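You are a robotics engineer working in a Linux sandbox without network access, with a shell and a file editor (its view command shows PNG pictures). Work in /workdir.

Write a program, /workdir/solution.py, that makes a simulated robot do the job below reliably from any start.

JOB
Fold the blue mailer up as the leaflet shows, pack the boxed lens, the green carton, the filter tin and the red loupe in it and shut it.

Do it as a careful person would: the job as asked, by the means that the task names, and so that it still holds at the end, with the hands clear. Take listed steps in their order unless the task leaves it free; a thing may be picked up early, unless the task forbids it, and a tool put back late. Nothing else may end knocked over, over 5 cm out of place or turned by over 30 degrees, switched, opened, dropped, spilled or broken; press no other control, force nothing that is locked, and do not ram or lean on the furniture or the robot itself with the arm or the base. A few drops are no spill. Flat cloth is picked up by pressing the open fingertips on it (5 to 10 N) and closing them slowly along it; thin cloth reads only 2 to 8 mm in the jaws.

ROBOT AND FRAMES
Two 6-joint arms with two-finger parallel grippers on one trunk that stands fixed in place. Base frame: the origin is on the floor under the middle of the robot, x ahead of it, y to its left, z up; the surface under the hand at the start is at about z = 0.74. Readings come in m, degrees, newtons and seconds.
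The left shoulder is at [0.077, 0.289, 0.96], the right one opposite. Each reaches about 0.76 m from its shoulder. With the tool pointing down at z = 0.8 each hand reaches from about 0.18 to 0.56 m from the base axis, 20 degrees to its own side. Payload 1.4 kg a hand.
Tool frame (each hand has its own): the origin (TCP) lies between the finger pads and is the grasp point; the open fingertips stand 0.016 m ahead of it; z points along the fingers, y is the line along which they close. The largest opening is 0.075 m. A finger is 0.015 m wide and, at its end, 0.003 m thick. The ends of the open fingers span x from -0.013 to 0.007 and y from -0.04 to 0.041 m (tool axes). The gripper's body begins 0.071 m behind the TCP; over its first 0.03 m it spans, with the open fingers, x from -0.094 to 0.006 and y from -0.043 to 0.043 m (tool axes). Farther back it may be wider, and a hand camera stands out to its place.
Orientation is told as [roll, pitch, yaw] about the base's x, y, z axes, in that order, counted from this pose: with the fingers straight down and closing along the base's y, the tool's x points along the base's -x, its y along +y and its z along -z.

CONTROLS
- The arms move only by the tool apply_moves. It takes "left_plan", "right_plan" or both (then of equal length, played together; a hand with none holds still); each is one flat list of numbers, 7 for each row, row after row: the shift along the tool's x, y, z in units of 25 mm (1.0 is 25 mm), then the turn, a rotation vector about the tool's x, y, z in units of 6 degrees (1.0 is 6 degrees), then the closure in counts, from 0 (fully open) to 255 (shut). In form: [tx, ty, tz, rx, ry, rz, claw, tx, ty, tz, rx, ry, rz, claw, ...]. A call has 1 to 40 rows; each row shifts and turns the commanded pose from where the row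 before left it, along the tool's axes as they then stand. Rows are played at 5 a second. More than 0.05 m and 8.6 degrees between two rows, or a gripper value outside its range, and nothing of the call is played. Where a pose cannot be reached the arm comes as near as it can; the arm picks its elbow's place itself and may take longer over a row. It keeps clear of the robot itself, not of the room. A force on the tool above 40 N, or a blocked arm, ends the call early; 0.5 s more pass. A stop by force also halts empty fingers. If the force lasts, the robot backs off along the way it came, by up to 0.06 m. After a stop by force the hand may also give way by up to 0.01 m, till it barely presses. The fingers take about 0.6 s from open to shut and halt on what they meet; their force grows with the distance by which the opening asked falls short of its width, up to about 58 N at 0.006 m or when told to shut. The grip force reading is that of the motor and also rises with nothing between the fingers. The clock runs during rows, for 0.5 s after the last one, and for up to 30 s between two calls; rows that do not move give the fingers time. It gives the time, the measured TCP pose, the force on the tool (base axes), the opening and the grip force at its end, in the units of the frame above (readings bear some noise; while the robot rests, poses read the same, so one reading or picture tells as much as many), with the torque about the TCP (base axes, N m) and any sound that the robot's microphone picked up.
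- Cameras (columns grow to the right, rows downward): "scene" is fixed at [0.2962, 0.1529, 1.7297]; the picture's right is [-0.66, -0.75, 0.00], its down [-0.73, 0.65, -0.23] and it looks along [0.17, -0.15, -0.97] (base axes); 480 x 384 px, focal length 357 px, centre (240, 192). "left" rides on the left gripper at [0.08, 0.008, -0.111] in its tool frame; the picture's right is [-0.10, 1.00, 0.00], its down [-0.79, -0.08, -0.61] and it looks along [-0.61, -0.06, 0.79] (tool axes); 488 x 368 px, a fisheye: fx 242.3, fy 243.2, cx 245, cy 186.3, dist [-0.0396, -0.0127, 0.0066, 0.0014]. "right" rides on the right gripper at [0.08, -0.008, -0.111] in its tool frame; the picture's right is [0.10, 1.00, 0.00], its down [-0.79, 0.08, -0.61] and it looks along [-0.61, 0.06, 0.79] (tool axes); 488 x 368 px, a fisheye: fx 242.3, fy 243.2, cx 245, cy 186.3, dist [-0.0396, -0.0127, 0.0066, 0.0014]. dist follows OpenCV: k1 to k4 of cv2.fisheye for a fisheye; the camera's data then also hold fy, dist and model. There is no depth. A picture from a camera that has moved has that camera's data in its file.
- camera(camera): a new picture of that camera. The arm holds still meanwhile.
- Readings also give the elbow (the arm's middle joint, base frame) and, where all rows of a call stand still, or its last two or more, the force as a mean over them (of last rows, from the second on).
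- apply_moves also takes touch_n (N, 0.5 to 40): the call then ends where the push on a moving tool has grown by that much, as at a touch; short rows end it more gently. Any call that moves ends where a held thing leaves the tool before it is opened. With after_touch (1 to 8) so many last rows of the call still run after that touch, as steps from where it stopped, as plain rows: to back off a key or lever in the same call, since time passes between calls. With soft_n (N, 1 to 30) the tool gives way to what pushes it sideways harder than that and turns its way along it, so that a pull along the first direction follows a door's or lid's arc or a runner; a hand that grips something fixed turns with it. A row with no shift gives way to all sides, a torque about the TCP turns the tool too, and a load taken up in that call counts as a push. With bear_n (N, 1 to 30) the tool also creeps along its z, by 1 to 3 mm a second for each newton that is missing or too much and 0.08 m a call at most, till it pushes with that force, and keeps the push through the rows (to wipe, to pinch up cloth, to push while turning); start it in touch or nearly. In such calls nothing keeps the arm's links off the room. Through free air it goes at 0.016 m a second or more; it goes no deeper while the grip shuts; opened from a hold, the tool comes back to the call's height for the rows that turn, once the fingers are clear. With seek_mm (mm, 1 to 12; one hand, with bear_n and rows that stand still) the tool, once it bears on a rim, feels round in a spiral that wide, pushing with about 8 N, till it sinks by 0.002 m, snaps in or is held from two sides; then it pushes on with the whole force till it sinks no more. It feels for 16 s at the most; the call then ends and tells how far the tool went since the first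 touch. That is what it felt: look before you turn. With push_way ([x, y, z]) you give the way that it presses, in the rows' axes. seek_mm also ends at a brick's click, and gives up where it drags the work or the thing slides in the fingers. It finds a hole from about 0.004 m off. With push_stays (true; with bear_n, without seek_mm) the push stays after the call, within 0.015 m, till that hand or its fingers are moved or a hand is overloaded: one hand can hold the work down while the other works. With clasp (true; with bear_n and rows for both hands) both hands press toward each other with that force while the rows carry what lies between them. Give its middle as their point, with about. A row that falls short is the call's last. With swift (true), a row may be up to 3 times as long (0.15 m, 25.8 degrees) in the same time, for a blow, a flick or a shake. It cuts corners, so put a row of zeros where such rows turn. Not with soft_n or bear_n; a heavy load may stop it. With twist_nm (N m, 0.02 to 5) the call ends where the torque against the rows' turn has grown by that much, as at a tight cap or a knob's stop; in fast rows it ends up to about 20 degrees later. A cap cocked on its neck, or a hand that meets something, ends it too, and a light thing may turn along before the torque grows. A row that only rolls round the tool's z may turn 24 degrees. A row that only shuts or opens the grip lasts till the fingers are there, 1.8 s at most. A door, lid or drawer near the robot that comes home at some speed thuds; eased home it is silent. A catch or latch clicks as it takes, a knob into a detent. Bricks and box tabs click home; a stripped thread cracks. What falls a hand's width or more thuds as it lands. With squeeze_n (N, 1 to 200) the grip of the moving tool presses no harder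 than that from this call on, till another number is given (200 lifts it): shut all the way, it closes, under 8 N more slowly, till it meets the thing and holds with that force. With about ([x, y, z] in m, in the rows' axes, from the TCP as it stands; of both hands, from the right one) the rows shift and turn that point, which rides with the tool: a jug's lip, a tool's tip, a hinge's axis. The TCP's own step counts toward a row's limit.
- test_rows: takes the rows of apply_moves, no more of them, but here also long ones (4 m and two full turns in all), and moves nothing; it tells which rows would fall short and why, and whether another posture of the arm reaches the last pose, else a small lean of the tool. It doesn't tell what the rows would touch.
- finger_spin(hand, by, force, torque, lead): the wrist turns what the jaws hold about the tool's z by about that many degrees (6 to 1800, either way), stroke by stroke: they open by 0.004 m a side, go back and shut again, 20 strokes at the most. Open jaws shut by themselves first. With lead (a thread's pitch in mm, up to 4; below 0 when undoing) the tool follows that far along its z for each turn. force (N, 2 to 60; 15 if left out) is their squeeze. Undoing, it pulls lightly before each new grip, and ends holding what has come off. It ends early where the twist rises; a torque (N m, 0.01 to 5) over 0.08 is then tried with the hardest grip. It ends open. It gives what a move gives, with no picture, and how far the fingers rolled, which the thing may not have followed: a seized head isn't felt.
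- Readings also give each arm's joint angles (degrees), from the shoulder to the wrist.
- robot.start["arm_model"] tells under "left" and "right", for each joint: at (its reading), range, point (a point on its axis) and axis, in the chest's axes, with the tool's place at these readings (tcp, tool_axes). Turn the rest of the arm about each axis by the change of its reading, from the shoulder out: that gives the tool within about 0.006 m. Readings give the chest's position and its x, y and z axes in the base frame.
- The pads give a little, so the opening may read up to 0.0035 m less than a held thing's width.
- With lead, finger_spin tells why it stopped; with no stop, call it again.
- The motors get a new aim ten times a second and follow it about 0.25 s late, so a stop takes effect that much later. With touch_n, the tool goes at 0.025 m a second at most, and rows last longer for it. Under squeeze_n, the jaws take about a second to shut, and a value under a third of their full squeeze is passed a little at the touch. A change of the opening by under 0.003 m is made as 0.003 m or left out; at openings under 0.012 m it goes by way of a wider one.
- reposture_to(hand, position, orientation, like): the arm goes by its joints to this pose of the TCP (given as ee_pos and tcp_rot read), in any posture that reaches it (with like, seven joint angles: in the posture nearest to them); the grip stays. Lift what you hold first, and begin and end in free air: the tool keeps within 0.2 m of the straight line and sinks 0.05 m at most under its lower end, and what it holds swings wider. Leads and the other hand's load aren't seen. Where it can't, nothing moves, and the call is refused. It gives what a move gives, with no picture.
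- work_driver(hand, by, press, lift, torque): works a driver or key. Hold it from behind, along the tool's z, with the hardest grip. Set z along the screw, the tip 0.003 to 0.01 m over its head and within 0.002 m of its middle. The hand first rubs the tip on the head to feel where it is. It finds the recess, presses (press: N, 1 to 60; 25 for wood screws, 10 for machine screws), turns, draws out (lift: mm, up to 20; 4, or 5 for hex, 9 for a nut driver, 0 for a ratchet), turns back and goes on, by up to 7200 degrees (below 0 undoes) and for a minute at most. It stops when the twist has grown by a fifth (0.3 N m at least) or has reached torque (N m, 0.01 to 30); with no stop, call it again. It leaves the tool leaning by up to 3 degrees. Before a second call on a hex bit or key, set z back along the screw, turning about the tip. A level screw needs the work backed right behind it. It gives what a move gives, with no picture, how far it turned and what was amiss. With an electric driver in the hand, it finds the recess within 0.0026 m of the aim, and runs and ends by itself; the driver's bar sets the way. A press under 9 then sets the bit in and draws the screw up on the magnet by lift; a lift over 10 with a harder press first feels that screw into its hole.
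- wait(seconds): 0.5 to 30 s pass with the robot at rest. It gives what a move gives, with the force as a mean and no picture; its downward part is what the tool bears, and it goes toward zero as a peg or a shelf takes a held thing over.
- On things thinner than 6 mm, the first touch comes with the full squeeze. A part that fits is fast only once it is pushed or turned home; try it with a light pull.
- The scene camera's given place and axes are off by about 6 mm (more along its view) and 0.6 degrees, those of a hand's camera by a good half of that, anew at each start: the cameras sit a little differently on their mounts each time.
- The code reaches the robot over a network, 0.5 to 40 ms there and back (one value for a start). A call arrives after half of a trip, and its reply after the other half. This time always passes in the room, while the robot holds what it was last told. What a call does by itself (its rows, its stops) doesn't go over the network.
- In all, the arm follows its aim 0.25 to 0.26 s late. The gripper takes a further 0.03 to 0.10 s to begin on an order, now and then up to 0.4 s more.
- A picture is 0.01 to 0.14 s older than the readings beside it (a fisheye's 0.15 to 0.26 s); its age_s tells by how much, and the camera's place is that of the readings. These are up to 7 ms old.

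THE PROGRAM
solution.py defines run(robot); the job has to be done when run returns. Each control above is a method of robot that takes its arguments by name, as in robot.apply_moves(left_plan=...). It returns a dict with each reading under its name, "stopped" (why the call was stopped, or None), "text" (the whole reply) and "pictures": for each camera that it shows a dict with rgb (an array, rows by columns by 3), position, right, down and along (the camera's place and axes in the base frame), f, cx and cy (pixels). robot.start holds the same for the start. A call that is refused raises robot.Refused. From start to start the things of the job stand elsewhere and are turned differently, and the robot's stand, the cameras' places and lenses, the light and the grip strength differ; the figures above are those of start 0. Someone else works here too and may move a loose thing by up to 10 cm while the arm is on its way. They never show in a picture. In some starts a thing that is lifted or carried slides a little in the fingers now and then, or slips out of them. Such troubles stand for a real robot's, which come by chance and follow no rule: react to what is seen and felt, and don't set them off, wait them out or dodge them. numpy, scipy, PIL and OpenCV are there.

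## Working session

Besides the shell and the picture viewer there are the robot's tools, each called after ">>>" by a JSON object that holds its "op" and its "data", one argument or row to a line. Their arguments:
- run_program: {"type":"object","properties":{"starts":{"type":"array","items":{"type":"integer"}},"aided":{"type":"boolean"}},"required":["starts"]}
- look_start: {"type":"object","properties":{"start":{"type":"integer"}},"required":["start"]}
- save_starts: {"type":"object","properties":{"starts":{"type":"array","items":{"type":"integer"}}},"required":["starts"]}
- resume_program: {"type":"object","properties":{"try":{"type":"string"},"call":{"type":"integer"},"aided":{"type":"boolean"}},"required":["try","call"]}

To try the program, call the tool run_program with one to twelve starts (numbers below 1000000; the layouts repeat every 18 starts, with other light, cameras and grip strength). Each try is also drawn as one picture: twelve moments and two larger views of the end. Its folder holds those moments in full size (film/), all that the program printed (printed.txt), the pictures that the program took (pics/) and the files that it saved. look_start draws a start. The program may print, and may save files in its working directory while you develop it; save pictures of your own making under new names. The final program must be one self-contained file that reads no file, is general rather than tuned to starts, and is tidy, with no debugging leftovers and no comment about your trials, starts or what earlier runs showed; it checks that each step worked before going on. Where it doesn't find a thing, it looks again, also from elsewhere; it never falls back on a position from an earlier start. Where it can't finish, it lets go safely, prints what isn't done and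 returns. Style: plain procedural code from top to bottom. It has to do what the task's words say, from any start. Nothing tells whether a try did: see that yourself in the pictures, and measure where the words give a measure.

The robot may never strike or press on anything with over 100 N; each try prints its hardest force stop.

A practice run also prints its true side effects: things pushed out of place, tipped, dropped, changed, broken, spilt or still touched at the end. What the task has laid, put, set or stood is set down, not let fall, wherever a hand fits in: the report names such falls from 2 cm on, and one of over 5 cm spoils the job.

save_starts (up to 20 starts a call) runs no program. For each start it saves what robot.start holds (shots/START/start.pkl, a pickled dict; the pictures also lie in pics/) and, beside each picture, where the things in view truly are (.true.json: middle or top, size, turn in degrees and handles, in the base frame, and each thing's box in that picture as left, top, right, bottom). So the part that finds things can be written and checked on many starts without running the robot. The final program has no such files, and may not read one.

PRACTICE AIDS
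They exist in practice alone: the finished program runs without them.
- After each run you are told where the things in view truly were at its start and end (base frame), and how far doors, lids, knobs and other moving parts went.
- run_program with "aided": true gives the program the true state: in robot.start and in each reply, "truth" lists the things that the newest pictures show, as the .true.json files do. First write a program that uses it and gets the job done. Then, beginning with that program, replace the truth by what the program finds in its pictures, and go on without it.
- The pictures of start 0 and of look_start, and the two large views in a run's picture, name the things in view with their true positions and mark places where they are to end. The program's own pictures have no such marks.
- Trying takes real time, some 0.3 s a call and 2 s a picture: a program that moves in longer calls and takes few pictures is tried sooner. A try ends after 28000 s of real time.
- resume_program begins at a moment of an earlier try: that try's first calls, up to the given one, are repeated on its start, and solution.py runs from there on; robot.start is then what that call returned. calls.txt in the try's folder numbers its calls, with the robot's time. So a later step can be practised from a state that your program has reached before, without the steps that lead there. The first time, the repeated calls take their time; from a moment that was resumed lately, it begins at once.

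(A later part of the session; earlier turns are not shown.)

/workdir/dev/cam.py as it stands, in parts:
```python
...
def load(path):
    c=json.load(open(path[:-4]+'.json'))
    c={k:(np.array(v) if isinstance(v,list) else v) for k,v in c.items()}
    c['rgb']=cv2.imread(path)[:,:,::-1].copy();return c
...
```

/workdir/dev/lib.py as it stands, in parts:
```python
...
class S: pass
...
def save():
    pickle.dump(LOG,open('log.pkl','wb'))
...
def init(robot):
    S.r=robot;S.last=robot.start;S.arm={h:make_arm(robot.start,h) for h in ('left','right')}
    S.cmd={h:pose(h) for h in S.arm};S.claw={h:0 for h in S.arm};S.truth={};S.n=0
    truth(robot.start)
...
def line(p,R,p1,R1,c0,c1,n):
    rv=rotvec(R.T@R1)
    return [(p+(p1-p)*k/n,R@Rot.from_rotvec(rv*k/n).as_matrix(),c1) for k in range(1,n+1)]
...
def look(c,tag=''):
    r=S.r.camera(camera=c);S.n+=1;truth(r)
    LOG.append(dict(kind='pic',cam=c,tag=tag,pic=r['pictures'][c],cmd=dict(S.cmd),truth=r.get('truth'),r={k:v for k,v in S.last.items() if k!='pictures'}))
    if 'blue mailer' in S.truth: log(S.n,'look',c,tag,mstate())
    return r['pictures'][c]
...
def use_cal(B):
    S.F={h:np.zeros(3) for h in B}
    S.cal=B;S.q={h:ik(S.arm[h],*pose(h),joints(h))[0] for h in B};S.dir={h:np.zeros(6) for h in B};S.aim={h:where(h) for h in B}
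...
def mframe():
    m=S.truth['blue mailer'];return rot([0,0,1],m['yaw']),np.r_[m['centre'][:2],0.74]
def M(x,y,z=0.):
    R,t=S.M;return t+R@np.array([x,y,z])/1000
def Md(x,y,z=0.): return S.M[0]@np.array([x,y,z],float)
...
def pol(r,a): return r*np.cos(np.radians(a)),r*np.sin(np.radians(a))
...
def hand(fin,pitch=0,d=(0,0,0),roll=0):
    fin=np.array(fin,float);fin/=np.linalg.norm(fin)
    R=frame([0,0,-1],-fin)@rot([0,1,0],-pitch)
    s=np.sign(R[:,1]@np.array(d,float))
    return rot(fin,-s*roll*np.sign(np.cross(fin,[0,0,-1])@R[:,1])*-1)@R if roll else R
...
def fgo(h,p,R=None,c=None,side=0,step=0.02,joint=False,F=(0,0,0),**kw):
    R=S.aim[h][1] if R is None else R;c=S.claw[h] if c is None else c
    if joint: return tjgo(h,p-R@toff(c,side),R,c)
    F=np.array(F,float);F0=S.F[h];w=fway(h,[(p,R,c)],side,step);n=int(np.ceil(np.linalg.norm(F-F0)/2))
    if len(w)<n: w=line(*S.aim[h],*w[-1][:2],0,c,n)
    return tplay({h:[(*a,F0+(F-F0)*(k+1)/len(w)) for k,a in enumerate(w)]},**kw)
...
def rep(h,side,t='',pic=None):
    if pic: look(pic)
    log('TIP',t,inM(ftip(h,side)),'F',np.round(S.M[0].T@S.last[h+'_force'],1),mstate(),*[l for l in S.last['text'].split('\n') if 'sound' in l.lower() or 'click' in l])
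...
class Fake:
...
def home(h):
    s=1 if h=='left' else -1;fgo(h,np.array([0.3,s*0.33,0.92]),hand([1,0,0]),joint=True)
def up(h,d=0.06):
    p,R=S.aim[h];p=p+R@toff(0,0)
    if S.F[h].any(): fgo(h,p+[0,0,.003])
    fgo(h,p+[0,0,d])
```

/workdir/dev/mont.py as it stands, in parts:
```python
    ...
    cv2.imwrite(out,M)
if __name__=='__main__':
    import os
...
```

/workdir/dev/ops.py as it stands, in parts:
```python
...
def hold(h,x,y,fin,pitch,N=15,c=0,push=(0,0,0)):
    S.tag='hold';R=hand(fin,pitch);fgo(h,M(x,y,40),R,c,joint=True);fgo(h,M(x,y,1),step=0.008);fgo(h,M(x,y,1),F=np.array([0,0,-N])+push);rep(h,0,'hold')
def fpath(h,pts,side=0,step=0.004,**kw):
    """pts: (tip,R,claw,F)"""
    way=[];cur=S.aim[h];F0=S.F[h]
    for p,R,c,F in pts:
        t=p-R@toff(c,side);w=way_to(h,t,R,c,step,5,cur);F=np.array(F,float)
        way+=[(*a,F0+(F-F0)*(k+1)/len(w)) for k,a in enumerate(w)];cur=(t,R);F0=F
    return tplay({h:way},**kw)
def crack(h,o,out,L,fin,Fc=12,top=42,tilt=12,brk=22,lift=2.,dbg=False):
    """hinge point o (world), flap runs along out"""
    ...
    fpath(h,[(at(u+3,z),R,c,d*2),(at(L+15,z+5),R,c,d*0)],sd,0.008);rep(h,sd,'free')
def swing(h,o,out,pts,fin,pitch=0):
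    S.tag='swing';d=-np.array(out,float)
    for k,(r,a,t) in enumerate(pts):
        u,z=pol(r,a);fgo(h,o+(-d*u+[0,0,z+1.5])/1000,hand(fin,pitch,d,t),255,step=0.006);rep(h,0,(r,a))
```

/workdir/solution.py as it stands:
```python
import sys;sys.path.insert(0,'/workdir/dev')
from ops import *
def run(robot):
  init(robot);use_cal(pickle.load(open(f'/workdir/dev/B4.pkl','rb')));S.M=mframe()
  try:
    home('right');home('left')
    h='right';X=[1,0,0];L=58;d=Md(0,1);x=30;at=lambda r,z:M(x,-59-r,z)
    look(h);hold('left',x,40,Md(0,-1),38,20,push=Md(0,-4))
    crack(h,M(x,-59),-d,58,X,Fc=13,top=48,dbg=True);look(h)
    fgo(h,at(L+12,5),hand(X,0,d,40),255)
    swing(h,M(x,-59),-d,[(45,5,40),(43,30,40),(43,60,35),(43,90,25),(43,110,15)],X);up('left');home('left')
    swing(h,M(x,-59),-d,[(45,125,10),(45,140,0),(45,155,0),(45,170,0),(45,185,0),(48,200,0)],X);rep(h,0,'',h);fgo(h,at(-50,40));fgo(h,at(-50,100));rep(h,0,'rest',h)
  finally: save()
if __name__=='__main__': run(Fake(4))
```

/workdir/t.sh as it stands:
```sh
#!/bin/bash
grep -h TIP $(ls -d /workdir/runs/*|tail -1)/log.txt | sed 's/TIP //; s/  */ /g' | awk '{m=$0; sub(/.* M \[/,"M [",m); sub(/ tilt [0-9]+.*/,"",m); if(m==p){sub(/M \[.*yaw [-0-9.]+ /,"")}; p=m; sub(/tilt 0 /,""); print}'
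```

>>> {"op": "run_program", "data": {
  "starts": [4],
  "aided": true
}}

```text
start 4: the program crashed; ended at 24 s after 15 calls; force stops 0; side effects: mailer is still touched; mailer front is still touched; picture: runs/027_start4/film.png
truly, at the start (base frame, m): blue mailer middle [0.368, 0.029, 0.741], turned -2.0 degrees; boxed lens middle [0.557, 0.261, 0.753], turned -4.0 degrees; blue mailer inside top [0.368, 0.033, 0.743], turned -2.0 degrees; green carton middle [0.381, 0.359, 0.751], turned -169.0 degrees; filter tin middle [0.271, -0.317, 0.75], turned -48.0 degrees; red loupe middle [0.526, -0.381, 0.754], turned -46.0 degrees; blue mailer lid middle [0.374, 0.204, 0.741], turned to -0.0 degrees (shut 90.0, open 0.0); blue mailer back wall middle [0.371, 0.117, 0.741], turned to -0.0 degrees (shut 90.0, open 0.0); blue mailer left lid wing middle [0.271, 0.209, 0.741], turned to 0.0 degrees (shut 90.0, open 0.0); blue mailer front wall middle [0.364, -0.058, 0.741], turned to 0.0 degrees (shut 90.0, open 0.0); blue mailer left back ear middle [0.255, 0.12, 0.741], turned to 0.0 degrees (shut 90.0, open 0.0); blue mailer tuck flap middle [0.377, 0.286, 0.741], turned to -0.0 degrees (shut 90.0, open 0.0); blue mailer right lid wing middle [0.478, 0.201, 0.741], turned to 0.0 degrees (shut 90.0, open 0.0); blue mailer right back ear middle [0.487, 0.111, 0.741], turned to 0.0 degrees (shut 90.0, open 0.0); blue mailer right front ear middle [0.48, -0.062, 0.741], turned to -0.0 degrees (shut 90.0, open 0.0); blue mailer left front ear middle [0.248, -0.053, 0.741], turned to -0.0 degrees (shut 90.0, open 0.0)
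truly, at the end (base frame, m): blue mailer middle [0.368, 0.029, 0.741], turned -2.0 degrees; boxed lens middle [0.557, 0.261, 0.753], turned -4.0 degrees; blue mailer inside top [0.368, 0.033, 0.743], turned -2.0 degrees; green carton middle [0.381, 0.359, 0.751], turned -169.0 degrees; filter tin middle [0.271, -0.317, 0.75], turned -48.0 degrees; red loupe middle [0.526, -0.381, 0.754], turned -46.0 degrees; blue mailer front wall middle [0.365, -0.052, 0.76], turned to 39.7 degrees (shut 90.0, open 0.0); blue mailer back wall middle [0.371, 0.117, 0.741], turned to 0.0 degrees (shut 90.0, open 0.0); blue mailer right front ear middle [0.481, -0.055, 0.759], turned to 0.0 degrees (shut 90.0, open 0.0); blue mailer right back ear middle [0.487, 0.111, 0.742], turned to 0.0 degrees (shut 90.0, open 0.0); blue mailer right outer wall middle [0.49, 0.025, 0.741], turned to 0.0 degrees (shut 90.0, open 0.0); blue mailer lid middle [0.374, 0.204, 0.742], turned to -0.0 degrees (shut 90.0, open 0.0); blue mailer right wall top middle [0.522, 0.023, 0.742], turned to -0.0 degrees (shut 90.0, open 0.0); blue mailer right lid wing middle [0.478, 0.201, 0.742], turned to 0.0 degrees (shut 90.0, open 0.0); blue mailer left front ear middle [0.249, -0.047, 0.759], turned to -0.0 degrees (shut 90.0, open 0.0); blue mailer left back ear middle [0.255, 0.12, 0.742], turned to 0.0 degrees (shut 90.0, open 0.0)
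truly, parts that move: blue mailer lid turns from 90 (shut) to 0 (open) degrees: -0 at the start, -0 to -0 on the way, -0 at the end; blue mailer back wall turns from 90 (shut) to 0 (open) degrees: -0 at the start, -0 to -0 on the way, 0 at the end; blue mailer left lid wing turns from 90 (shut) to 0 (open) degrees: 0 at the start, 0 to 0 on the way, 0 at the end; blue mailer front wall turns from 90 (shut) to 0 (open) degrees: 0 at the start, 0 to 39.7 on the way, 39.7 at the end; blue mailer left back ear turns from 90 (shut) to 0 (open) degrees: 0 at the start, 0 to 0 on the way, 0 at the end; blue mailer tuck flap turns from 90 (shut) to 0 (open) degrees: -0 at the start, -0 to -0 on the way, -0 at the end; blue mailer right lid wing turns from 90 (shut) to 0 (open) degrees: 0 at the start, 0 to 0 on the way, 0 at the end; blue mailer right back ear turns from 90 (shut) to 0 (open) degrees: 0 at the start, 0 to 0 on the way, 0 at the end
Traceback (most recent call last):
  File "solution.py", line 9, in run
    crack(h,M(x,-59),-d,58,X,Fc=13,top=48,dbg=True);look(h)
    ~~~~~^^^^^^^^^^^^^^^^^^^^^^^^^^^^^^^^^^^^^^^^^^
  File "/workdir/dev/ops.py", line 22, in crack
    fpath(h,[(at(u+3,z),R,c,d*2),(at(L+15,z+5),R,c,d*0)],sd,0.008);rep(h,sd,'free')
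    ~~~~~^^^^^^^^^^^^^^^^^^^^^^^^^^^^^^^^^^^^^^^^^^^^^^^^^^^^^^^^^
  File "/workdir/dev/ops.py", line 10, in fpath
    return tplay({h:way},**kw)
  File "/workdir/dev/lib.py", line 89, in tplay
    r=play({h:to_cmd(h,w,ff) for h,w in ways.items()},**kw)
  File "/workdir/dev/lib.py", line 34, in play
    S.last=S.r.apply_moves(**{h+'_plan':rows(h,w[i:i+40]) for h,w in ways.items()},**kw);S.n+=1
           ~~~~~~~~~~~~~~~^^^^^^^^^^^^^^^^^^^^^^^^^^^^^^^^^^^^^^^^^^^^^^^^^^^^^^^^^^^^^^
Refused: row 1 steps farther than a row can; nothing moved
```

```bash
/workdir/t.sh
```

```text
hold [27.4 40.6 2.2] F [-0.7 6. 25.5] M [0.368, 0.029, 0.741] yaw -2.0 
edge [ 23.8 -115.9 3.2] F [ -2. -15. 3.5] 
6.6 [ 26.9 -115. 8.5] F [ 1.1 -12.8 -0.9] fw=4
13.2 [ 26.4 -114.4 14.9] F [ 0.2 -12.5 -2.4] M [0.368, 0.029, 0.742] yaw -2.0 fw=10
22 [ 25.7 -112.7 21.9] F [ -1. -12.1 -2. ] fw=17
35.0 [ 26.7 -109.2 29.6] F [ 1.1 -12.3 1.1] M [0.368, 0.029, 0.741] yaw -2.0 fw=26
48 [ 25.9 -101.1 40.8] F [ 0.5 -10.2 3.5] fw=40
```

```bash
cd /workdir; python3 - <<'EOF'
s=open('dev/ops.py').read()
s=s.replace("F=np.array(F,float)\n        way+=","F=np.array(F,float);n=int(np.ceil(np.linalg.norm(F-F0)/3))\n        if len(w)<n: w=line(*cur,t,R,c,c,n)\n        way+=")
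open('dev/ops.py','w').write(s)
EOF
sed -i 's/,dbg=True//' solution.py; cd /tmp && python3 /workdir/solution.py
```

```text
(no output)
```

>>> {"op": "run_program", "data": {
  "starts": [4],
  "aided": true
}}

```text
start 4: the program ran to its end; ended at 50 s after 31 calls; force stops 0; side effects: none; picture: runs/028_start4/film.png
truly, at the start (base frame, m): blue mailer middle [0.368, 0.029, 0.741], turned -2.0 degrees; boxed lens middle [0.557, 0.261, 0.753], turned -4.0 degrees; blue mailer inside top [0.368, 0.033, 0.743], turned -2.0 degrees; green carton middle [0.381, 0.359, 0.751], turned -169.0 degrees; filter tin middle [0.271, -0.317, 0.75], turned -48.0 degrees; red loupe middle [0.526, -0.381, 0.754], turned -46.0 degrees; blue mailer lid middle [0.374, 0.204, 0.741], turned to -0.0 degrees (shut 90.0, open 0.0); blue mailer back wall middle [0.371, 0.117, 0.741], turned to -0.0 degrees (shut 90.0, open 0.0); blue mailer left lid wing middle [0.271, 0.209, 0.741], turned to 0.0 degrees (shut 90.0, open 0.0); blue mailer front wall middle [0.364, -0.058, 0.741], turned to 0.0 degrees (shut 90.0, open 0.0); blue mailer left back ear middle [0.255, 0.12, 0.741], turned to 0.0 degrees (shut 90.0, open 0.0); blue mailer tuck flap middle [0.377, 0.286, 0.741], turned to -0.0 degrees (shut 90.0, open 0.0); blue mailer right lid wing middle [0.478, 0.201, 0.741], turned to 0.0 degrees (shut 90.0, open 0.0); blue mailer right back ear middle [0.487, 0.111, 0.741], turned to 0.0 degrees (shut 90.0, open 0.0); blue mailer right front ear middle [0.48, -0.062, 0.741], turned to -0.0 degrees (shut 90.0, open 0.0); blue mailer left front ear middle [0.248, -0.053, 0.741], turned to -0.0 degrees (shut 90.0, open 0.0)
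truly, at the end (base frame, m): blue mailer middle [0.363, 0.12, 0.742], turned 3.0 degrees; boxed lens middle [0.557, 0.261, 0.753], turned -4.0 degrees; blue mailer inside top [0.363, 0.124, 0.743], turned 3.0 degrees; green carton middle [0.374, 0.422, 0.751], turned -177.0 degrees; filter tin middle [0.271, -0.317, 0.75], turned -48.0 degrees; red loupe middle [0.526, -0.381, 0.754], turned -46.0 degrees; blue mailer front wall middle [0.367, 0.039, 0.759], turned to 38.0 degrees (shut 90.0, open 0.0); blue mailer right front ear middle [0.483, 0.045, 0.759], turned to -0.0 degrees (shut 90.0, open 0.0); blue mailer left front ear middle [0.251, 0.034, 0.759], turned to 0.0 degrees (shut 90.0, open 0.0); blue mailer right outer wall middle [0.486, 0.126, 0.742], turned to 0.0 degrees (shut 90.0, open 0.0); blue mailer right wall top middle [0.518, 0.127, 0.742], turned to 0.0 degrees (shut 90.0, open 0.0); blue mailer lid middle [0.355, 0.295, 0.742], turned to 0.1 degrees (shut 90.0, open 0.0); blue mailer left lid wing middle [0.252, 0.291, 0.742], turned to 0.0 degrees (shut 90.0, open 0.0); blue mailer tuck flap middle [0.352, 0.377, 0.742], turned to 0.0 degrees (shut 90.0, open 0.0); blue mailer right inner wall middle [0.55, 0.129, 0.742], turned to 0.0 degrees (shut 90.0, open 0.0); blue mailer left outer wall middle [0.241, 0.115, 0.742], turned to -0.0 degrees (shut 90.0, open 0.0)
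truly, parts that move: blue mailer lid turns from 90 (shut) to 0 (open) degrees: -0 at the start, -0 to 0.1 on the way, 0.1 at the end; blue mailer back wall turns from 90 (shut) to 0 (open) degrees: -0 at the start, -0.1 to 1.3 on the way, -0.1 at the end; blue mailer left lid wing turns from 90 (shut) to 0 (open) degrees: 0 at the start, 0 to 0 on the way, 0 at the end; blue mailer front wall turns from 90 (shut) to 0 (open) degrees: 0 at the start, 0 to 88.9 on the way, 38 at the end; blue mailer left back ear turns from 90 (shut) to 0 (open) degrees: 0 at the start, 0 to 0 on the way, 0 at the end; blue mailer tuck flap turns from 90 (shut) to 0 (open) degrees: -0 at the start, -0 to -0 on the way, 0 at the end; blue mailer right lid wing turns from 90 (shut) to 0 (open) degrees: 0 at the start, 0 to 0 on the way, 0 at the end; blue mailer right back ear turns from 90 (shut) to 0 (open) degrees: 0 at the start, 0 to 0 on the way, 0 at the end
```

```bash
/workdir/t.sh
```

```text
hold [27.2 41.4 2.3] F [-0.8 6.6 26. ] M [0.368, 0.029, 0.741] yaw -2.0 
edge [ 25.3 -115.4 3.1] F [ -1. -13.3 2.6] 
48 [ 26.4 -103.7 38.8] F [ -0.2 -11. 2.5] fw=37
free [ 29.9 -129.9 45.1] F [1.7 0.2 0.9] fw=14
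(45, 5) [ 30. -110.5 2.7] F [-0.9 -3.4 0.5] fw=14
(43, 30) [ 30.6 -107. 14.3] F [ 0.3 -3.2 -0.9] fw=25
(43, 60) [ 30.3 -102.5 24.4] F [-0. -5.6 -1.1] M [0.368, 0.029, 0.742] yaw -2.0 fw=36
(43, 90) [ 29.3 -88.1 39.7] F [ 0. -6.5 3.2] M [0.368, 0.029, 0.741] yaw -2.0 fw=59
(43, 110) [ 29.1 -62.3 44.7] F [-0.8 -4.7 3.5] fw=88
(45, 125) [ 29.6 -35.6 38.6] F [-0.4 -0.1 0.6] M [0.365, 0.087, 0.742] yaw 1.0 fw=53
(45, 140) [ 29.2 -34. 33.5] F [-0.6 -2.4 0.1] M [0.364, 0.096, 0.742] yaw 1.0 fw=47
(45, 155) [ 29.1 -29.1 23.8] F [-1.7 -3.1 1.6] M [0.364, 0.107, 0.742] yaw 2.0 fw=38
(45, 170) [ 30.7 -24. 12.9] F [-1.2 -2.3 2.3] M [0.364, 0.115, 0.742] yaw 2.0 fw=34
(45, 185) [ 32.6 -21.5 2. ] F [ 2.2 -0.6 6.4] M [0.363, 0.12, 0.742] yaw 3.0 fw=37
(48, 200) [ 30.9 -22.5 1.1] F [ 0.6 -2.5 9.2] fw=37
 [ 30.9 -22.5 1.1] F [ 0.6 -2.5 9.2] fw=37
rest [ 28.6 -13.8 97.9] F [-0.8 -1.3 -1.2] fw=38
```

```bash
cd /workdir; cat > solution.py <<'EOF'
import sys;sys.path.insert(0,'/workdir/dev')
from ops import *
def run(robot):
  init(robot);use_cal(pickle.load(open(f'/workdir/dev/B4.pkl','rb')));S.M=mframe()
  try:
    home('right');home('left')
    h='right';X=[1,0,0];L=58;d=Md(0,1);x=30;at=lambda r,z:M(x,-59-r,z);Z=np.array([0,0,1.])
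    look(h);hold('left',x,48,Md(0,-1),38,20,push=Md(0,-4))
    crack(h,M(x,-59),-d,58,X,Fc=13,top=48);look(h)
    fgo(h,at(L+12,5),hand(X,0,d,40),255)
    for r,a,t,f in [(45,5,40,2),(45,30,40,5),(45,60,35,5),(45,90,25,5),(45,110,15,5),(45,125,10,5),(45,140,0,5),(45,155,0,5),(45,170,0,5),(45,180,0,5),(45,180,0,10),(45,180,0,15)]:
        u,z=pol(1,a);fpath(h,[(at(r*u,r*z+1.5),hand(X,0,d,t),255,f*(d*z+Z*u))],0,0.006);rep(h,0,a)
    rep(h,0,'',h);fgo(h,at(-50,40));fgo(h,at(-50,100));rep(h,0,'rest',h)
  finally: save()
if __name__=='__main__': run(Fake(4))
EOF
cd /tmp && python3 /workdir/solution.py
```

```text
  gap right crack [ 34.  -24.4  43.9] other 11 body 144 joint 32
  gap right crack [ 34.  -18.1  34. ] other 6 body 144 joint 33
  gap right crack [ 34.  -14.5  22.8] other -0 body 144 joint 33
  gap right crack [ 34.  -13.9  15. ] other -3 body 144 joint 34
  gap right crack [ 34.  -13.9  15. ] other -3 body 144 joint 35
  gap right crack [ 34.  -13.9  15. ] other -3 body 144 joint 35
  gap right crack [34.  -8.9 53.5] other -3 body 144 joint 28
  gap right crack [ 34.   -8.9 113.5] other 10 body 145 joint 17
```

>>> {"op": "run_program", "data": {
  "starts": [4],
  "aided": true
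}}

```text
start 4: the program crashed; ended at 41 s after 25 calls; force stops 1, the hardest at 57 N; side effects: mailer is still touched; picture: runs/029_start4/film.png
truly, at the start (base frame, m): blue mailer middle [0.368, 0.029, 0.741], turned -2.0 degrees; boxed lens middle [0.557, 0.261, 0.753], turned -4.0 degrees; blue mailer inside top [0.368, 0.033, 0.743], turned -2.0 degrees; green carton middle [0.381, 0.359, 0.751], turned -169.0 degrees; filter tin middle [0.271, -0.317, 0.75], turned -48.0 degrees; red loupe middle [0.526, -0.381, 0.754], turned -46.0 degrees; blue mailer lid middle [0.374, 0.204, 0.741], turned to -0.0 degrees (shut 90.0, open 0.0); blue mailer back wall middle [0.371, 0.117, 0.741], turned to -0.0 degrees (shut 90.0, open 0.0); blue mailer left lid wing middle [0.271, 0.209, 0.741], turned to 0.0 degrees (shut 90.0, open 0.0); blue mailer front wall middle [0.364, -0.058, 0.741], turned to 0.0 degrees (shut 90.0, open 0.0); blue mailer left back ear middle [0.255, 0.12, 0.741], turned to 0.0 degrees (shut 90.0, open 0.0); blue mailer tuck flap middle [0.377, 0.286, 0.741], turned to -0.0 degrees (shut 90.0, open 0.0); blue mailer right lid wing middle [0.478, 0.201, 0.741], turned to 0.0 degrees (shut 90.0, open 0.0); blue mailer right back ear middle [0.487, 0.111, 0.741], turned to 0.0 degrees (shut 90.0, open 0.0); blue mailer right front ear middle [0.48, -0.062, 0.741], turned to -0.0 degrees (shut 90.0, open 0.0); blue mailer left front ear middle [0.248, -0.053, 0.741], turned to -0.0 degrees (shut 90.0, open 0.0)
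truly, at the end (base frame, m): blue mailer middle [0.368, 0.029, 0.742], turned -2.0 degrees; boxed lens middle [0.557, 0.261, 0.753], turned -4.0 degrees; blue mailer inside top [0.368, 0.033, 0.743], turned -2.0 degrees; green carton middle [0.381, 0.359, 0.751], turned -169.0 degrees; filter tin middle [0.271, -0.317, 0.75], turned -48.0 degrees; red loupe middle [0.526, -0.381, 0.754], turned -46.0 degrees; blue mailer back wall middle [0.371, 0.117, 0.741], turned to 0.0 degrees (shut 90.0, open 0.0); blue mailer front wall middle [0.365, -0.059, 0.742], turned to 0.0 degrees (shut 90.0, open 0.0); blue mailer right back ear middle [0.487, 0.111, 0.742], turned to 0.0 degrees (shut 90.0, open 0.0); blue mailer right outer wall middle [0.49, 0.024, 0.742], turned to 0.1 degrees (shut 90.0, open 0.0); blue mailer right front ear middle [0.481, -0.062, 0.742], turned to 0.9 degrees (shut 90.0, open 0.0); blue mailer lid middle [0.374, 0.203, 0.742], turned to 0.1 degrees (shut 90.0, open 0.0); blue mailer right wall top middle [0.523, 0.023, 0.742], turned to -0.0 degrees (shut 90.0, open 0.0); blue mailer right lid wing middle [0.478, 0.201, 0.742], turned to 0.0 degrees (shut 90.0, open 0.0); blue mailer left back ear middle [0.255, 0.12, 0.742], turned to 0.0 degrees (shut 90.0, open 0.0); blue mailer right inner wall middle [0.554, 0.022, 0.742], turned to -0.0 degrees (shut 90.0, open 0.0)
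truly, parts that move: blue mailer lid turns from 90 (shut) to 0 (open) degrees: -0 at the start, -0 to 0.1 on the way, 0.1 at the end; blue mailer back wall turns from 90 (shut) to 0 (open) degrees: -0 at the start, -0 to 5.5 on the way, 0 at the end; blue mailer left lid wing turns from 90 (shut) to 0 (open) degrees: 0 at the start, 0 to 0 on the way, 0 at the end; blue mailer front wall turns from 90 (shut) to 0 (open) degrees: 0 at the start, 0 to 13.9 on the way, 0 at the end; blue mailer left back ear turns from 90 (shut) to 0 (open) degrees: 0 at the start, 0 to 0 on the way, 0 at the end; blue mailer tuck flap turns from 90 (shut) to 0 (open) degrees: -0 at the start, -0 to -0 on the way, -0 at the end; blue mailer right lid wing turns from 90 (shut) to 0 (open) degrees: 0 at the start, 0 to 0 on the way, 0 at the end; blue mailer right back ear turns from 90 (shut) to 0 (open) degrees: 0 at the start, 0 to 0 on the way, 0 at the end
Traceback (most recent call last):
  File "solution.py", line 12, in run
    u,z=pol(1,a);fpath(h,[(at(r*u,r*z+1.5),hand(X,0,d,t),255,f*(d*z+Z*u))],0,0.006);rep(h,0,a)
                 ~~~~~^^^^^^^^^^^^^^^^^^^^^^^^^^^^^^^^^^^^^^^^^^^^^^^^^^^^^^^^^^^^^
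  File "/workdir/dev/ops.py", line 11, in fpath
    return tplay({h:way},**kw)
  File "/workdir/dev/lib.py", line 89, in tplay
    r=play({h:to_cmd(h,w,ff) for h,w in ways.items()},**kw)
  File "/workdir/dev/lib.py", line 43, in play
    log('TIP STOP',S.last['stopped'][:90]);raise RuntimeError('stopped')
                                           ^^^^^^^^^^^^^^^^^^^^^^^^^^^^^
RuntimeError: stopped
```

```bash
/workdir/t.sh
```

```text
hold [27.4 49.1 2.6] F [ 0.5 6.7 26.3] M [0.368, 0.029, 0.741] yaw -2.0 
edge [ 25.6 -115.4 3.2] F [ -1.2 -13.7 3. ] 
48 [ 26.3 -112. 34.5] F [ -0.4 -13.8 0. ] M [0.368, 0.03, 0.747] yaw -2.0 tilt 5 bw=6 fw=14 row=1
free [ 28.2 -130.2 45.2] F [-0.6 0.1 0.4] M [0.368, 0.029, 0.741] yaw -2.0 lfe=1 rfe=1
5 [ 32.9 -100.4 11. ] F [-1. -0.7 0.5] lfe=1 rfe=1
30 [ 35.1 -82.4 43.5] F [ 0.3 -0.3 -0.4] lfe=1 rfe=1
60 [ 34.1 -59.3 60.5] F [-0.2 -0.4 -0.7] lfe=1 rfe=1
90 [ 32.4 -36.1 58.6] F [-2.2 -0.6 0.4] lfe=1 rfe=1
110 [ 32.9 -21.6 48.2] F [-0.2 -0.7 0.7] lfe=1 rfe=1
125 [ 28.6 -14.4 36.9] F [-1.7 -1.7 -0.2] lfe=1 rfe=1
140 [ 25.9 -19.6 30.2] F [-1.9 -4.8 3. ] lfe=1 rfe=1
155 [ 24.2 -21.4 30.2] F [-4.8 -6.7 7.4] lfe=1 rfe=1
170 [ 24. -24. 30.3] F [-5.8 -9.3 11.7] M [0.368, 0.029, 0.742] yaw -2.0 lfe=1 rfe=1
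180 [ 26.2 -23.6 28.6] F [-4.6 -7. 13.4] lfe=1 rfe=1
180 [ 27.2 -23.6 26.9] F [-2.8 -6.5 19.7] lfe=1 rfe=1
STOP stopped in row 2 (right hand): the force on the tool passed its limit at 57 N (the reading
```

```bash
cd /workdir; python3 - <<'EOF'
s=open('dev/ops.py').read()
s=s[:s.index('def swing')]+'''def swing(h,o,out,pts,fin,pitch=0,c=255,dbg=True):
    S.tag='swing';d=-np.array(out,float);Z=np.array([0,0,1.]);P=[]
    for r,a,t,f in pts:
        u,z=pol(1,a);P.append((o+(-d*u*r+Z*(z*r+1.5))/1000,hand(fin,pitch,d,t),c,f*(d*z+Z*u)))
        if dbg: fpath(h,P[-1:],0,0.006);rep(h,0,(r,a))
    if not dbg: fpath(h,P,0,0.006);rep(h,0,(r,a))
'''
open('dev/ops.py','w').write(s)
EOF
cat > solution.py <<'EOF'
import sys;sys.path.insert(0,'/workdir/dev')
from ops import *
def run(robot):
  init(robot);use_cal(pickle.load(open(f'/workdir/dev/B4.pkl','rb')));S.M=mframe()
  try:
    home('right');home('left')
    h='right';X=[1,0,0];L=58;d=Md(0,1);x=30;at=lambda r,z:M(x,-59-r,z);Z=np.array([0,0,1.]);o=M(x,-59)
    look(h);hold('left',x,25,Md(0,-1),38,20,push=Md(0,-4))
    crack(h,o,-d,58,X,Fc=13,top=48);look(h)
    fgo(h,at(L+12,5),hand(X,0,d,40),255)
    swing(h,o,-d,[(45,5,40,2),(45,30,40,5),(45,60,35,5),(45,90,25,4),(45,60,25,0)],X)
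    up('left',.02);hold('left',x,85,Md(0,-1),38,15)
    swing(h,o,-d,[(45,90,25,5),(45,110,15,5),(45,125,10,5),(45,140,0,5),(45,155,0,5),(45,170,0,5),(45,178,0,5),(45,178,0,10),(45,178,0,15)],X)
    rep(h,0,'',h);fgo(h,at(-50,40));fgo(h,at(-20,100));rep(h,0,'rest',h)
  finally: save()
if __name__=='__main__': run(Fake(4))
EOF
cd /tmp && python3 /workdir/solution.py
```

```text
(no output)
```

>>> {"op": "run_program", "data": {
  "starts": [4],
  "aided": true
}}

```text
start 4: the program ran to its end; ended at 56 s after 36 calls; force stops 0; side effects: mailer back is still touched; picture: runs/030_start4/film.png
truly, at the start (base frame, m): blue mailer middle [0.368, 0.029, 0.741], turned -2.0 degrees; boxed lens middle [0.557, 0.261, 0.753], turned -4.0 degrees; blue mailer inside top [0.368, 0.033, 0.743], turned -2.0 degrees; green carton middle [0.381, 0.359, 0.751], turned -169.0 degrees; filter tin middle [0.271, -0.317, 0.75], turned -48.0 degrees; red loupe middle [0.526, -0.381, 0.754], turned -46.0 degrees; blue mailer lid middle [0.374, 0.204, 0.741], turned to -0.0 degrees (shut 90.0, open 0.0); blue mailer back wall middle [0.371, 0.117, 0.741], turned to -0.0 degrees (shut 90.0, open 0.0); blue mailer left lid wing middle [0.271, 0.209, 0.741], turned to 0.0 degrees (shut 90.0, open 0.0); blue mailer front wall middle [0.364, -0.058, 0.741], turned to 0.0 degrees (shut 90.0, open 0.0); blue mailer left back ear middle [0.255, 0.12, 0.741], turned to 0.0 degrees (shut 90.0, open 0.0); blue mailer tuck flap middle [0.377, 0.286, 0.741], turned to -0.0 degrees (shut 90.0, open 0.0); blue mailer right lid wing middle [0.478, 0.201, 0.741], turned to 0.0 degrees (shut 90.0, open 0.0); blue mailer right back ear middle [0.487, 0.111, 0.741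], turned to 0.0 degrees (shut 90.0, open 0.0); blue mailer right front ear middle [0.48, -0.062, 0.741], turned to -0.0 degrees (shut 90.0, open 0.0); blue mailer left front ear middle [0.248, -0.053, 0.741], turned to -0.0 degrees (shut 90.0, open 0.0)
truly, at the end (base frame, m): blue mailer middle [0.367, 0.038, 0.742], turned -2.0 degrees; boxed lens middle [0.557, 0.261, 0.753], turned -4.0 degrees; blue mailer inside top [0.367, 0.042, 0.743], turned -2.0 degrees; green carton middle [0.381, 0.359, 0.751], turned -169.0 degrees; filter tin middle [0.271, -0.317, 0.75], turned -48.0 degrees; red loupe middle [0.526, -0.381, 0.754], turned -46.0 degrees; blue mailer back wall middle [0.37, 0.126, 0.741], turned to 0.2 degrees (shut 90.0, open 0.0); blue mailer right back ear middle [0.486, 0.122, 0.742], turned to 0.0 degrees (shut 90.0, open 0.0); blue mailer front wall middle [0.366, -0.024, 0.77], turned to 83.9 degrees (shut 90.0, open 0.0); blue mailer lid middle [0.372, 0.213, 0.742], turned to 0.3 degrees (shut 90.0, open 0.0); blue mailer right front ear middle [0.481, -0.031, 0.769], turned to -8.8 degrees (shut 90.0, open 0.0); blue mailer right lid wing middle [0.475, 0.211, 0.742], turned to 0.0 degrees (shut 90.0, open 0.0); blue mailer right outer wall middle [0.49, 0.035, 0.742], turned to 0.1 degrees (shut 90.0, open 0.0); blue mailer left back ear middle [0.254, 0.128, 0.742], turned to 0.0 degrees (shut 90.0, open 0.0); blue mailer right wall top middle [0.522, 0.034, 0.742], turned to -0.0 degrees (shut 90.0, open 0.0); blue mailer left lid wing middle [0.269, 0.217, 0.742], turned to 0.0 degrees (shut 90.0, open 0.0)
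truly, parts that move: blue mailer lid turns from 90 (shut) to 0 (open) degrees: -0 at the start, -0 to 0.5 on the way, 0.3 at the end; blue mailer back wall turns from 90 (shut) to 0 (open) degrees: -0 at the start, -0 to 1.2 on the way, 0.2 at the end; blue mailer left lid wing turns from 90 (shut) to 0 (open) degrees: 0 at the start, 0 to 0 on the way, 0 at the end; blue mailer front wall turns from 90 (shut) to 0 (open) degrees: 0 at the start, 0 to 147.2 on the way, 83.9 at the end; blue mailer left back ear turns from 90 (shut) to 0 (open) degrees: 0 at the start, 0 to 0 on the way, 0 at the end; blue mailer tuck flap turns from 90 (shut) to 0 (open) degrees: -0 at the start, -0 to -0 on the way, -0 at the end; blue mailer right lid wing turns from 90 (shut) to 0 (open) degrees: 0 at the start, 0 to 0 on the way, 0 at the end; blue mailer right back ear turns from 90 (shut) to 0 (open) degrees: 0 at the start, 0 to 0 on the way, 0 at the end
```

```bash
/workdir/t.sh
```

```text
hold [27.5 25.9 2.1] F [-0.8 6.8 26. ] M [0.368, 0.029, 0.741] yaw -2.0 
edge [ 25.9 -115.4 3.2] F [ -0.7 -13.5 2.9] 
48 [ 26.6 -103.5 39.1] F [ -0.1 -11.9 3.2] fw=37
free [ 29.2 -130.5 44.9] F [-0.5 0.3 -0.8] fw=14
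(45, 5) [ 31.5 -111.4 7. ] F [-1.7 -5.7 1.7] fw=14
(45, 30) [ 32.6 -102.4 28.2] F [-0.1 -5.2 -1.8] fw=36
(45, 60) [ 32.5 -78. 47.8] F [-0.2 -4.6 -2.5] fw=70
(45, 90) [ 31.3 -57.2 50.9] F [-1.4 -4.2 0.3] fw=94
(45, 60) [ 34.1 -83.9 40.5] F [ 2.8 -0.4 -0.3] fw=64
hold [27.3 85.5 3.3] F [-2. 1.9 20.9] M [0.367, 0.038, 0.743] yaw -2.0 tilt 1 bw=1 fw=51
(45, 90) [ 29.1 -52.7 50.5] F [-1.3 -3.8 1.6] tilt 1 bw=1 fw=87
(45, 110) [ 28.7 -38.4 46.6] F [-1.8 -4.6 2.1] M [0.367, 0.038, 0.742] yaw -2.0 fw=107
(45, 125) [ 28.7 -26.5 41.4] F [-1.1 -3.9 2.7] fw=123
(45, 140) [ 28.6 -18.8 35.6] F [-1.2 -3.6 6.2] M [0.367, 0.038, 0.741] yaw -2.0 fw=136 lfe=-1 rfe=-1
(45, 155) [ 28.5 -18. 33.5] F [-1.2 -4.3 7.5] fw=138 lfe=-4 rfe=-4
(45, 170) [ 28.2 -16.4 31.1] F [-2.2 -2.8 11.5] fw=141 lfe=-7 rfe=-7
(45, 178) [ 29.2 -14.6 29.3] F [-0.6 -1.1 13.4] fw=142 lfe=-11 rfe=-11
(45, 178) [ 28.6 -13.2 27.3] F [-0.6 -0.3 18. ] fw=145 lfe=-16 rfe=-16
(45, 178) [ 27.9 -12.1 24.6] F [-1. -0.1 23.5] fw=147 lfe=-22 rfe=-22
 [ 27.9 -12.1 24.6] F [-1. -0.1 23.5] fw=147 lfe=-22 rfe=-22
rest [ 31.7 -41.2 97.6] F [0.9 1. 0.1] M [0.367, 0.038, 0.742] yaw -2.0 fw=84 lfe=-9 rfe=-9
```

```bash
cd /workdir
cat > solution.py <<'EOF'
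import sys;sys.path.insert(0,'/workdir/dev')
from ops import *
def run(robot):
  init(robot);use_cal(pickle.load(open(f'/workdir/dev/B4.pkl','rb')));S.M=mframe()
  try:
    home('right');home('left')
    h='left';X=np.array([1.,0,0]);d=Md(0,-1);x=50;Z=np.array([0,0,1.]);o=M(x,59)
    look('right');look(h);hold('right',30,5,Md(0,-1),38,15)
    crack(h,o,-d,224,X,Fc=6,top=32,brk=16,lift=1,dbg=True);look(h)
    fgo(h,M(x,300,90),hand(X,0,d,20),255);fgo(h,M(x,300,35),hand(X,0,d,30),255);look(h)
    swing(h,o,-d,[(205,10,30,0),(190,25,30,1),(170,45,30,1),(150,65,30,1),(140,85,30,1),(140,95,30,1),(140,60,30,0),(200,40,30,0)],X);look(h)
    look('scene')
  finally: save()
if __name__=='__main__': run(Fake(4))
EOF
cd /tmp && python3 /workdir/solution.py
```

```text
Traceback (most recent call last):
  File "/workdir/solution.py", line 14, in <module>
    if __name__=='__main__': run(Fake(4))
                             ~~~^^^^^^^^^
  File "/workdir/solution.py", line 8, in run
    look('right');look(h);hold('right',30,5,Md(0,-1),38,15)
                          ~~~~^^^^^^^^^^^^^^^^^^^^^^^^^^^^^
  File "/workdir/dev/ops.py", line 3, in hold
    S.tag='hold';R=hand(fin,pitch);fgo(h,M(x,y,40),R,c,joint=True);fgo(h,M(x,y,1),step=0.008);fgo(h,M(x,y,1),F=np.array([0,0,-N])+push);rep(h,0,'hold')
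                                   ~~~^^^^^^^^^^^^^^^^^^^^^^^^^^^^
  File "/workdir/dev/lib.py", line 146, in fgo
    if joint: return tjgo(h,p-R@toff(c,side),R,c)
                     ~~~~^^^^^^^^^^^^^^^^^^^^^^^^
  File "/workdir/dev/lib.py", line 103, in tjgo
    def tjgo(h,p1,R1,claw=None): return tplay({h:tjway(h,p1,R1,claw)})
                                                 ~~~~~^^^^^^^^^^^^^^
  File "/workdir/dev/lib.py", line 96, in tjway
    B=S.cal[h];q0=S.q[h];q1,e=true_ik(B,np.array(p1,float),R1);assert e<1e-3,('unreachable',h,p1,q1,e)
                                                                      ^^^^^^
AssertionError: ('unreachable', 'right', array([0.398, 0.038, 0.793]), array([ 51.913,  88.53 ,   2.1  ,  87.845, 115.101, 118.004]), np.float64(0.11382010567640712))
```

```bash
cd /workdir; sed -i "s/hold('right',30,5,Md(0,-1),38,15)/hold('right',30,0,Md(1,-1),30,15)/" solution.py; cd /tmp && python3 /workdir/solution.py
```

```text
  gap left swing [ 53.8  53.7 152.7] other 18 body 201 joint 29
  gap left swing [ 53.8 135.9 134.4] other 23 body 196 joint 29
```

>>> {"op": "run_program", "data": {
  "starts": [4],
  "aided": true
}}

```text
start 4: the program crashed; ended at 46 s after 27 calls; force stops 0; side effects: mailer is still touched; picture: runs/031_start4/film.png
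truly, at the start (base frame, m): blue mailer middle [0.368, 0.029, 0.741], turned -2.0 degrees; boxed lens middle [0.557, 0.261, 0.753], turned -4.0 degrees; blue mailer inside top [0.368, 0.033, 0.743], turned -2.0 degrees; green carton middle [0.381, 0.359, 0.751], turned -169.0 degrees; filter tin middle [0.271, -0.317, 0.75], turned -48.0 degrees; red loupe middle [0.526, -0.381, 0.754], turned -46.0 degrees; blue mailer lid middle [0.374, 0.204, 0.741], turned to -0.0 degrees (shut 90.0, open 0.0); blue mailer back wall middle [0.371, 0.117, 0.741], turned to -0.0 degrees (shut 90.0, open 0.0); blue mailer left lid wing middle [0.271, 0.209, 0.741], turned to 0.0 degrees (shut 90.0, open 0.0); blue mailer front wall middle [0.364, -0.058, 0.741], turned to 0.0 degrees (shut 90.0, open 0.0); blue mailer left back ear middle [0.255, 0.12, 0.741], turned to 0.0 degrees (shut 90.0, open 0.0); blue mailer tuck flap middle [0.377, 0.286, 0.741], turned to -0.0 degrees (shut 90.0, open 0.0); blue mailer right lid wing middle [0.478, 0.201, 0.741], turned to 0.0 degrees (shut 90.0, open 0.0); blue mailer right back ear middle [0.487, 0.111, 0.741], turned to 0.0 degrees (shut 90.0, open 0.0); blue mailer right front ear middle [0.48, -0.062, 0.741], turned to -0.0 degrees (shut 90.0, open 0.0); blue mailer left front ear middle [0.248, -0.053, 0.741], turned to -0.0 degrees (shut 90.0, open 0.0)
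truly, at the end (base frame, m): blue mailer middle [0.368, 0.029, 0.741], turned -2.0 degrees; boxed lens middle [0.557, 0.261, 0.753], turned -4.0 degrees; blue mailer inside top [0.368, 0.033, 0.743], turned -2.0 degrees; green carton middle [0.381, 0.359, 0.751], turned -169.0 degrees; filter tin middle [0.271, -0.317, 0.75], turned -48.0 degrees; red loupe middle [0.526, -0.381, 0.754], turned -46.0 degrees; blue mailer back wall middle [0.371, 0.117, 0.741], turned to -0.0 degrees (shut 90.0, open 0.0); blue mailer front wall middle [0.364, -0.059, 0.742], turned to 0.0 degrees (shut 90.0, open 0.0); blue mailer right outer wall middle [0.49, 0.024, 0.741], turned to 0.0 degrees (shut 90.0, open 0.0); blue mailer right back ear middle [0.487, 0.111, 0.742], turned to 0.0 degrees (shut 90.0, open 0.0); blue mailer right front ear middle [0.48, -0.062, 0.742], turned to 0.0 degrees (shut 90.0, open 0.0); blue mailer right wall top middle [0.522, 0.023, 0.742], turned to -0.0 degrees (shut 90.0, open 0.0); blue mailer left outer wall middle [0.245, 0.034, 0.741], turned to 0.0 degrees (shut 90.0, open 0.0); blue mailer right inner wall middle [0.554, 0.022, 0.742], turned to -0.0 degrees (shut 90.0, open 0.0); blue mailer left back ear middle [0.255, 0.12, 0.742], turned to 0.0 degrees (shut 90.0, open 0.0); blue mailer left front ear middle [0.248, -0.053, 0.742], turned to -0.0 degrees (shut 90.0, open 0.0)
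truly, parts that move: blue mailer lid turns from 90 (shut) to 0 (open) degrees: -0 at the start, -0 to 23 on the way, 4.3 at the end; blue mailer back wall turns from 90 (shut) to 0 (open) degrees: -0 at the start, -0 to 12.1 on the way, -0 at the end; blue mailer left lid wing turns from 90 (shut) to 0 (open) degrees: 0 at the start, 0 to 0 on the way, 0 at the end; blue mailer front wall turns from 90 (shut) to 0 (open) degrees: 0 at the start, 0 to 0 on the way, 0 at the end; blue mailer left back ear turns from 90 (shut) to 0 (open) degrees: 0 at the start, 0 to 0 on the way, 0 at the end; blue mailer tuck flap turns from 90 (shut) to 0 (open) degrees: -0 at the start, -0 to 5.5 on the way, 0.5 at the end; blue mailer right lid wing turns from 90 (shut) to 0 (open) degrees: 0 at the start, 0 to 0 on the way, -0 at the end; blue mailer right back ear turns from 90 (shut) to 0 (open) degrees: 0 at the start, 0 to 0 on the way, 0 at the end
Traceback (most recent call last):
  File "solution.py", line 11, in run
    swing(h,o,-d,[(205,10,30,0),(190,25,30,1),(170,45,30,1),(150,65,30,1),(140,85,30,1),(140,95,30,1),(140,60,30,0),(200,40,30,0)],X);look(h)
    ~~~~~^^^^^^^^^^^^^^^^^^^^^^^^^^^^^^^^^^^^^^^^^^^^^^^^^^^^^^^^^^^^^^^^^^^^^^^^^^^^^^^^^^^^^^^^^^^^^^^^^^^^^^^^^^^^^^^^^^^^^^^^^^^^
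  File "/workdir/dev/ops.py", line 28, in swing
    if dbg: fpath(h,P[-1:],0,0.006);rep(h,0,(r,a))
            ~~~~~^^^^^^^^^^^^^^^^^^
  File "/workdir/dev/ops.py", line 11, in fpath
    return tplay({h:way},**kw)
  File "/workdir/dev/lib.py", line 89, in tplay
    r=play({h:to_cmd(h,w,ff) for h,w in ways.items()},**kw)
  File "/workdir/dev/lib.py", line 41, in play
    if 'out of reach' in S.last['text']: raise RuntimeError([l for l in S.last['text'].split('\n') if 'reach' in l])
                                         ^^^^^^^^^^^^^^^^^^^^^^^^^^^^^^^^^^^^^^^^^^^^^^^^^^^^^^^^^^^^^^^^^^^^^^^^^^^
RuntimeError: ['left hand out of reach, approached as far as the arm can: row 5 (row 5: the arm would meet the other arm; short by 0.006 m and 0.0 degrees)']
```

```bash
/workdir/t.sh
```

```text
hold [30.2 1.8 2.3] F [ 0.7 2.5 21. ] M [0.368, 0.029, 0.741] yaw -2.0 
edge [ 49.1 280.7 1.6] F [0.9 5.9 2.2] 
4.8 [ 48.4 279.7 20.8] F [-0.1 5.6 -1.5] bw=3 l=3
9.6 [ 47.6 277. 40.6] F [-0.7 6.2 -0.5] bw=5 l=6 tf=1
16 [ 47.6 270.3 65.5] F [-0.4 5.2 0.2] bw=9 l=10 tf=3
24.0 [ 48.8 259.7 91.4] F [0.9 5.5 0.2] bw=12 l=14 tf=5
32 [ 47.4 245.2 114.5] F [-0.8 4.6 1.2] bw=12 l=23 tf=6
free [ 48. 296. 122.9] F [-1.6 -0.4 0.9] l=23
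(205, 10) [ 49.9 261.4 34.7] F [ 0.8 -0.5 -1.1] l=4
(190, 25) [ 44.3 227. 83.8] F [ 0.7 0.1 -0.5] l=4
(170, 45) [ 46.7 173.5 124.1] F [-1.1 -0.8 -1. ] l=4
(150, 65) [ 46.3 116.2 140.7] F [-2.1 0.5 -1.1] l=4
(140, 85) [ 57.8 94.2 139.8] F [0. 7.7 1.7] l=4
(140, 95) [ 69.8 87.6 139.9] F [ 1.3 14.1 3. ] l=4
```

```bash
cd /workdir; ls runs/031_start4/film; tail -12 runs/031_start4/log.txt | cut -c1-200; python3 -c "
import cv2
im=cv2.imread('runs/031_start4/film.png');print(im.shape);cv2.imwrite('view/a.png',im[600:])"
```

```text
00_0s.png
01_7s.png
02_13s.png
03_13s.png
04_18s.png
05_24s.png
06_30s.png
07_35s.png
08_40s.png
09_40s.png
10_46s.png
11_46s.png
    true l [422.4 150.5 892.2] err [-3.9 -5.8  3. ] [-1.3  0.4 -0. ]
TIP (150, 65) [ 46.3 116.2 140.7] F [-2.1  0.5 -1.1] M [0.368, 0.029, 0.741] yaw -2.0 tilt 0 l=4
    gap [ 34. 201.  27.]
25 left p [434.8 131.8 897.6] err [ 5.3 25.7  1.1] [ 3.1 -1.9  1.2] F [0.3, 7.7, 1.7] w 0.0  
    true l [432.5 127.3 892. ] err [ 8.  22.1 -0.7] [ 3.2 -2.   1.2]
TIP (140, 85) [ 57.8  94.2 139.8] F [0.  7.7 1.7] M [0.368, 0.029, 0.741] yaw -2.0 tilt 0 l=4
    gap [ 18. 201.  29.]
26 left p [445.3 123.4 897.8] err [16.7 41.1  2.3] [ 4.2 -3.6  2.4] F [1.8, 14.0, 3.0] w 0.0  
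    true l [443.7 120.  892.4] err [20.1 39.2 -0.3] [ 4.9 -4.   2.5]
TIP (140, 95) [ 69.8  87.6 139.9] F [ 1.3 14.1  3. ] M [0.368, 0.029, 0.741] yaw -2.0 tilt 0 l=4
    gap [ 23. 196.  29.]
27 left p [444.9 124.4 897.5] err [ 21. -45.  22.] [ 2.9 -5.5  1.6] F [5.5, 7.0, 2.8] w 0.0  ['left hand out of reach, approached as far as the arm can: row 5 (row 5: the arm would meet the other arm;
(1000, 1280, 3)
```

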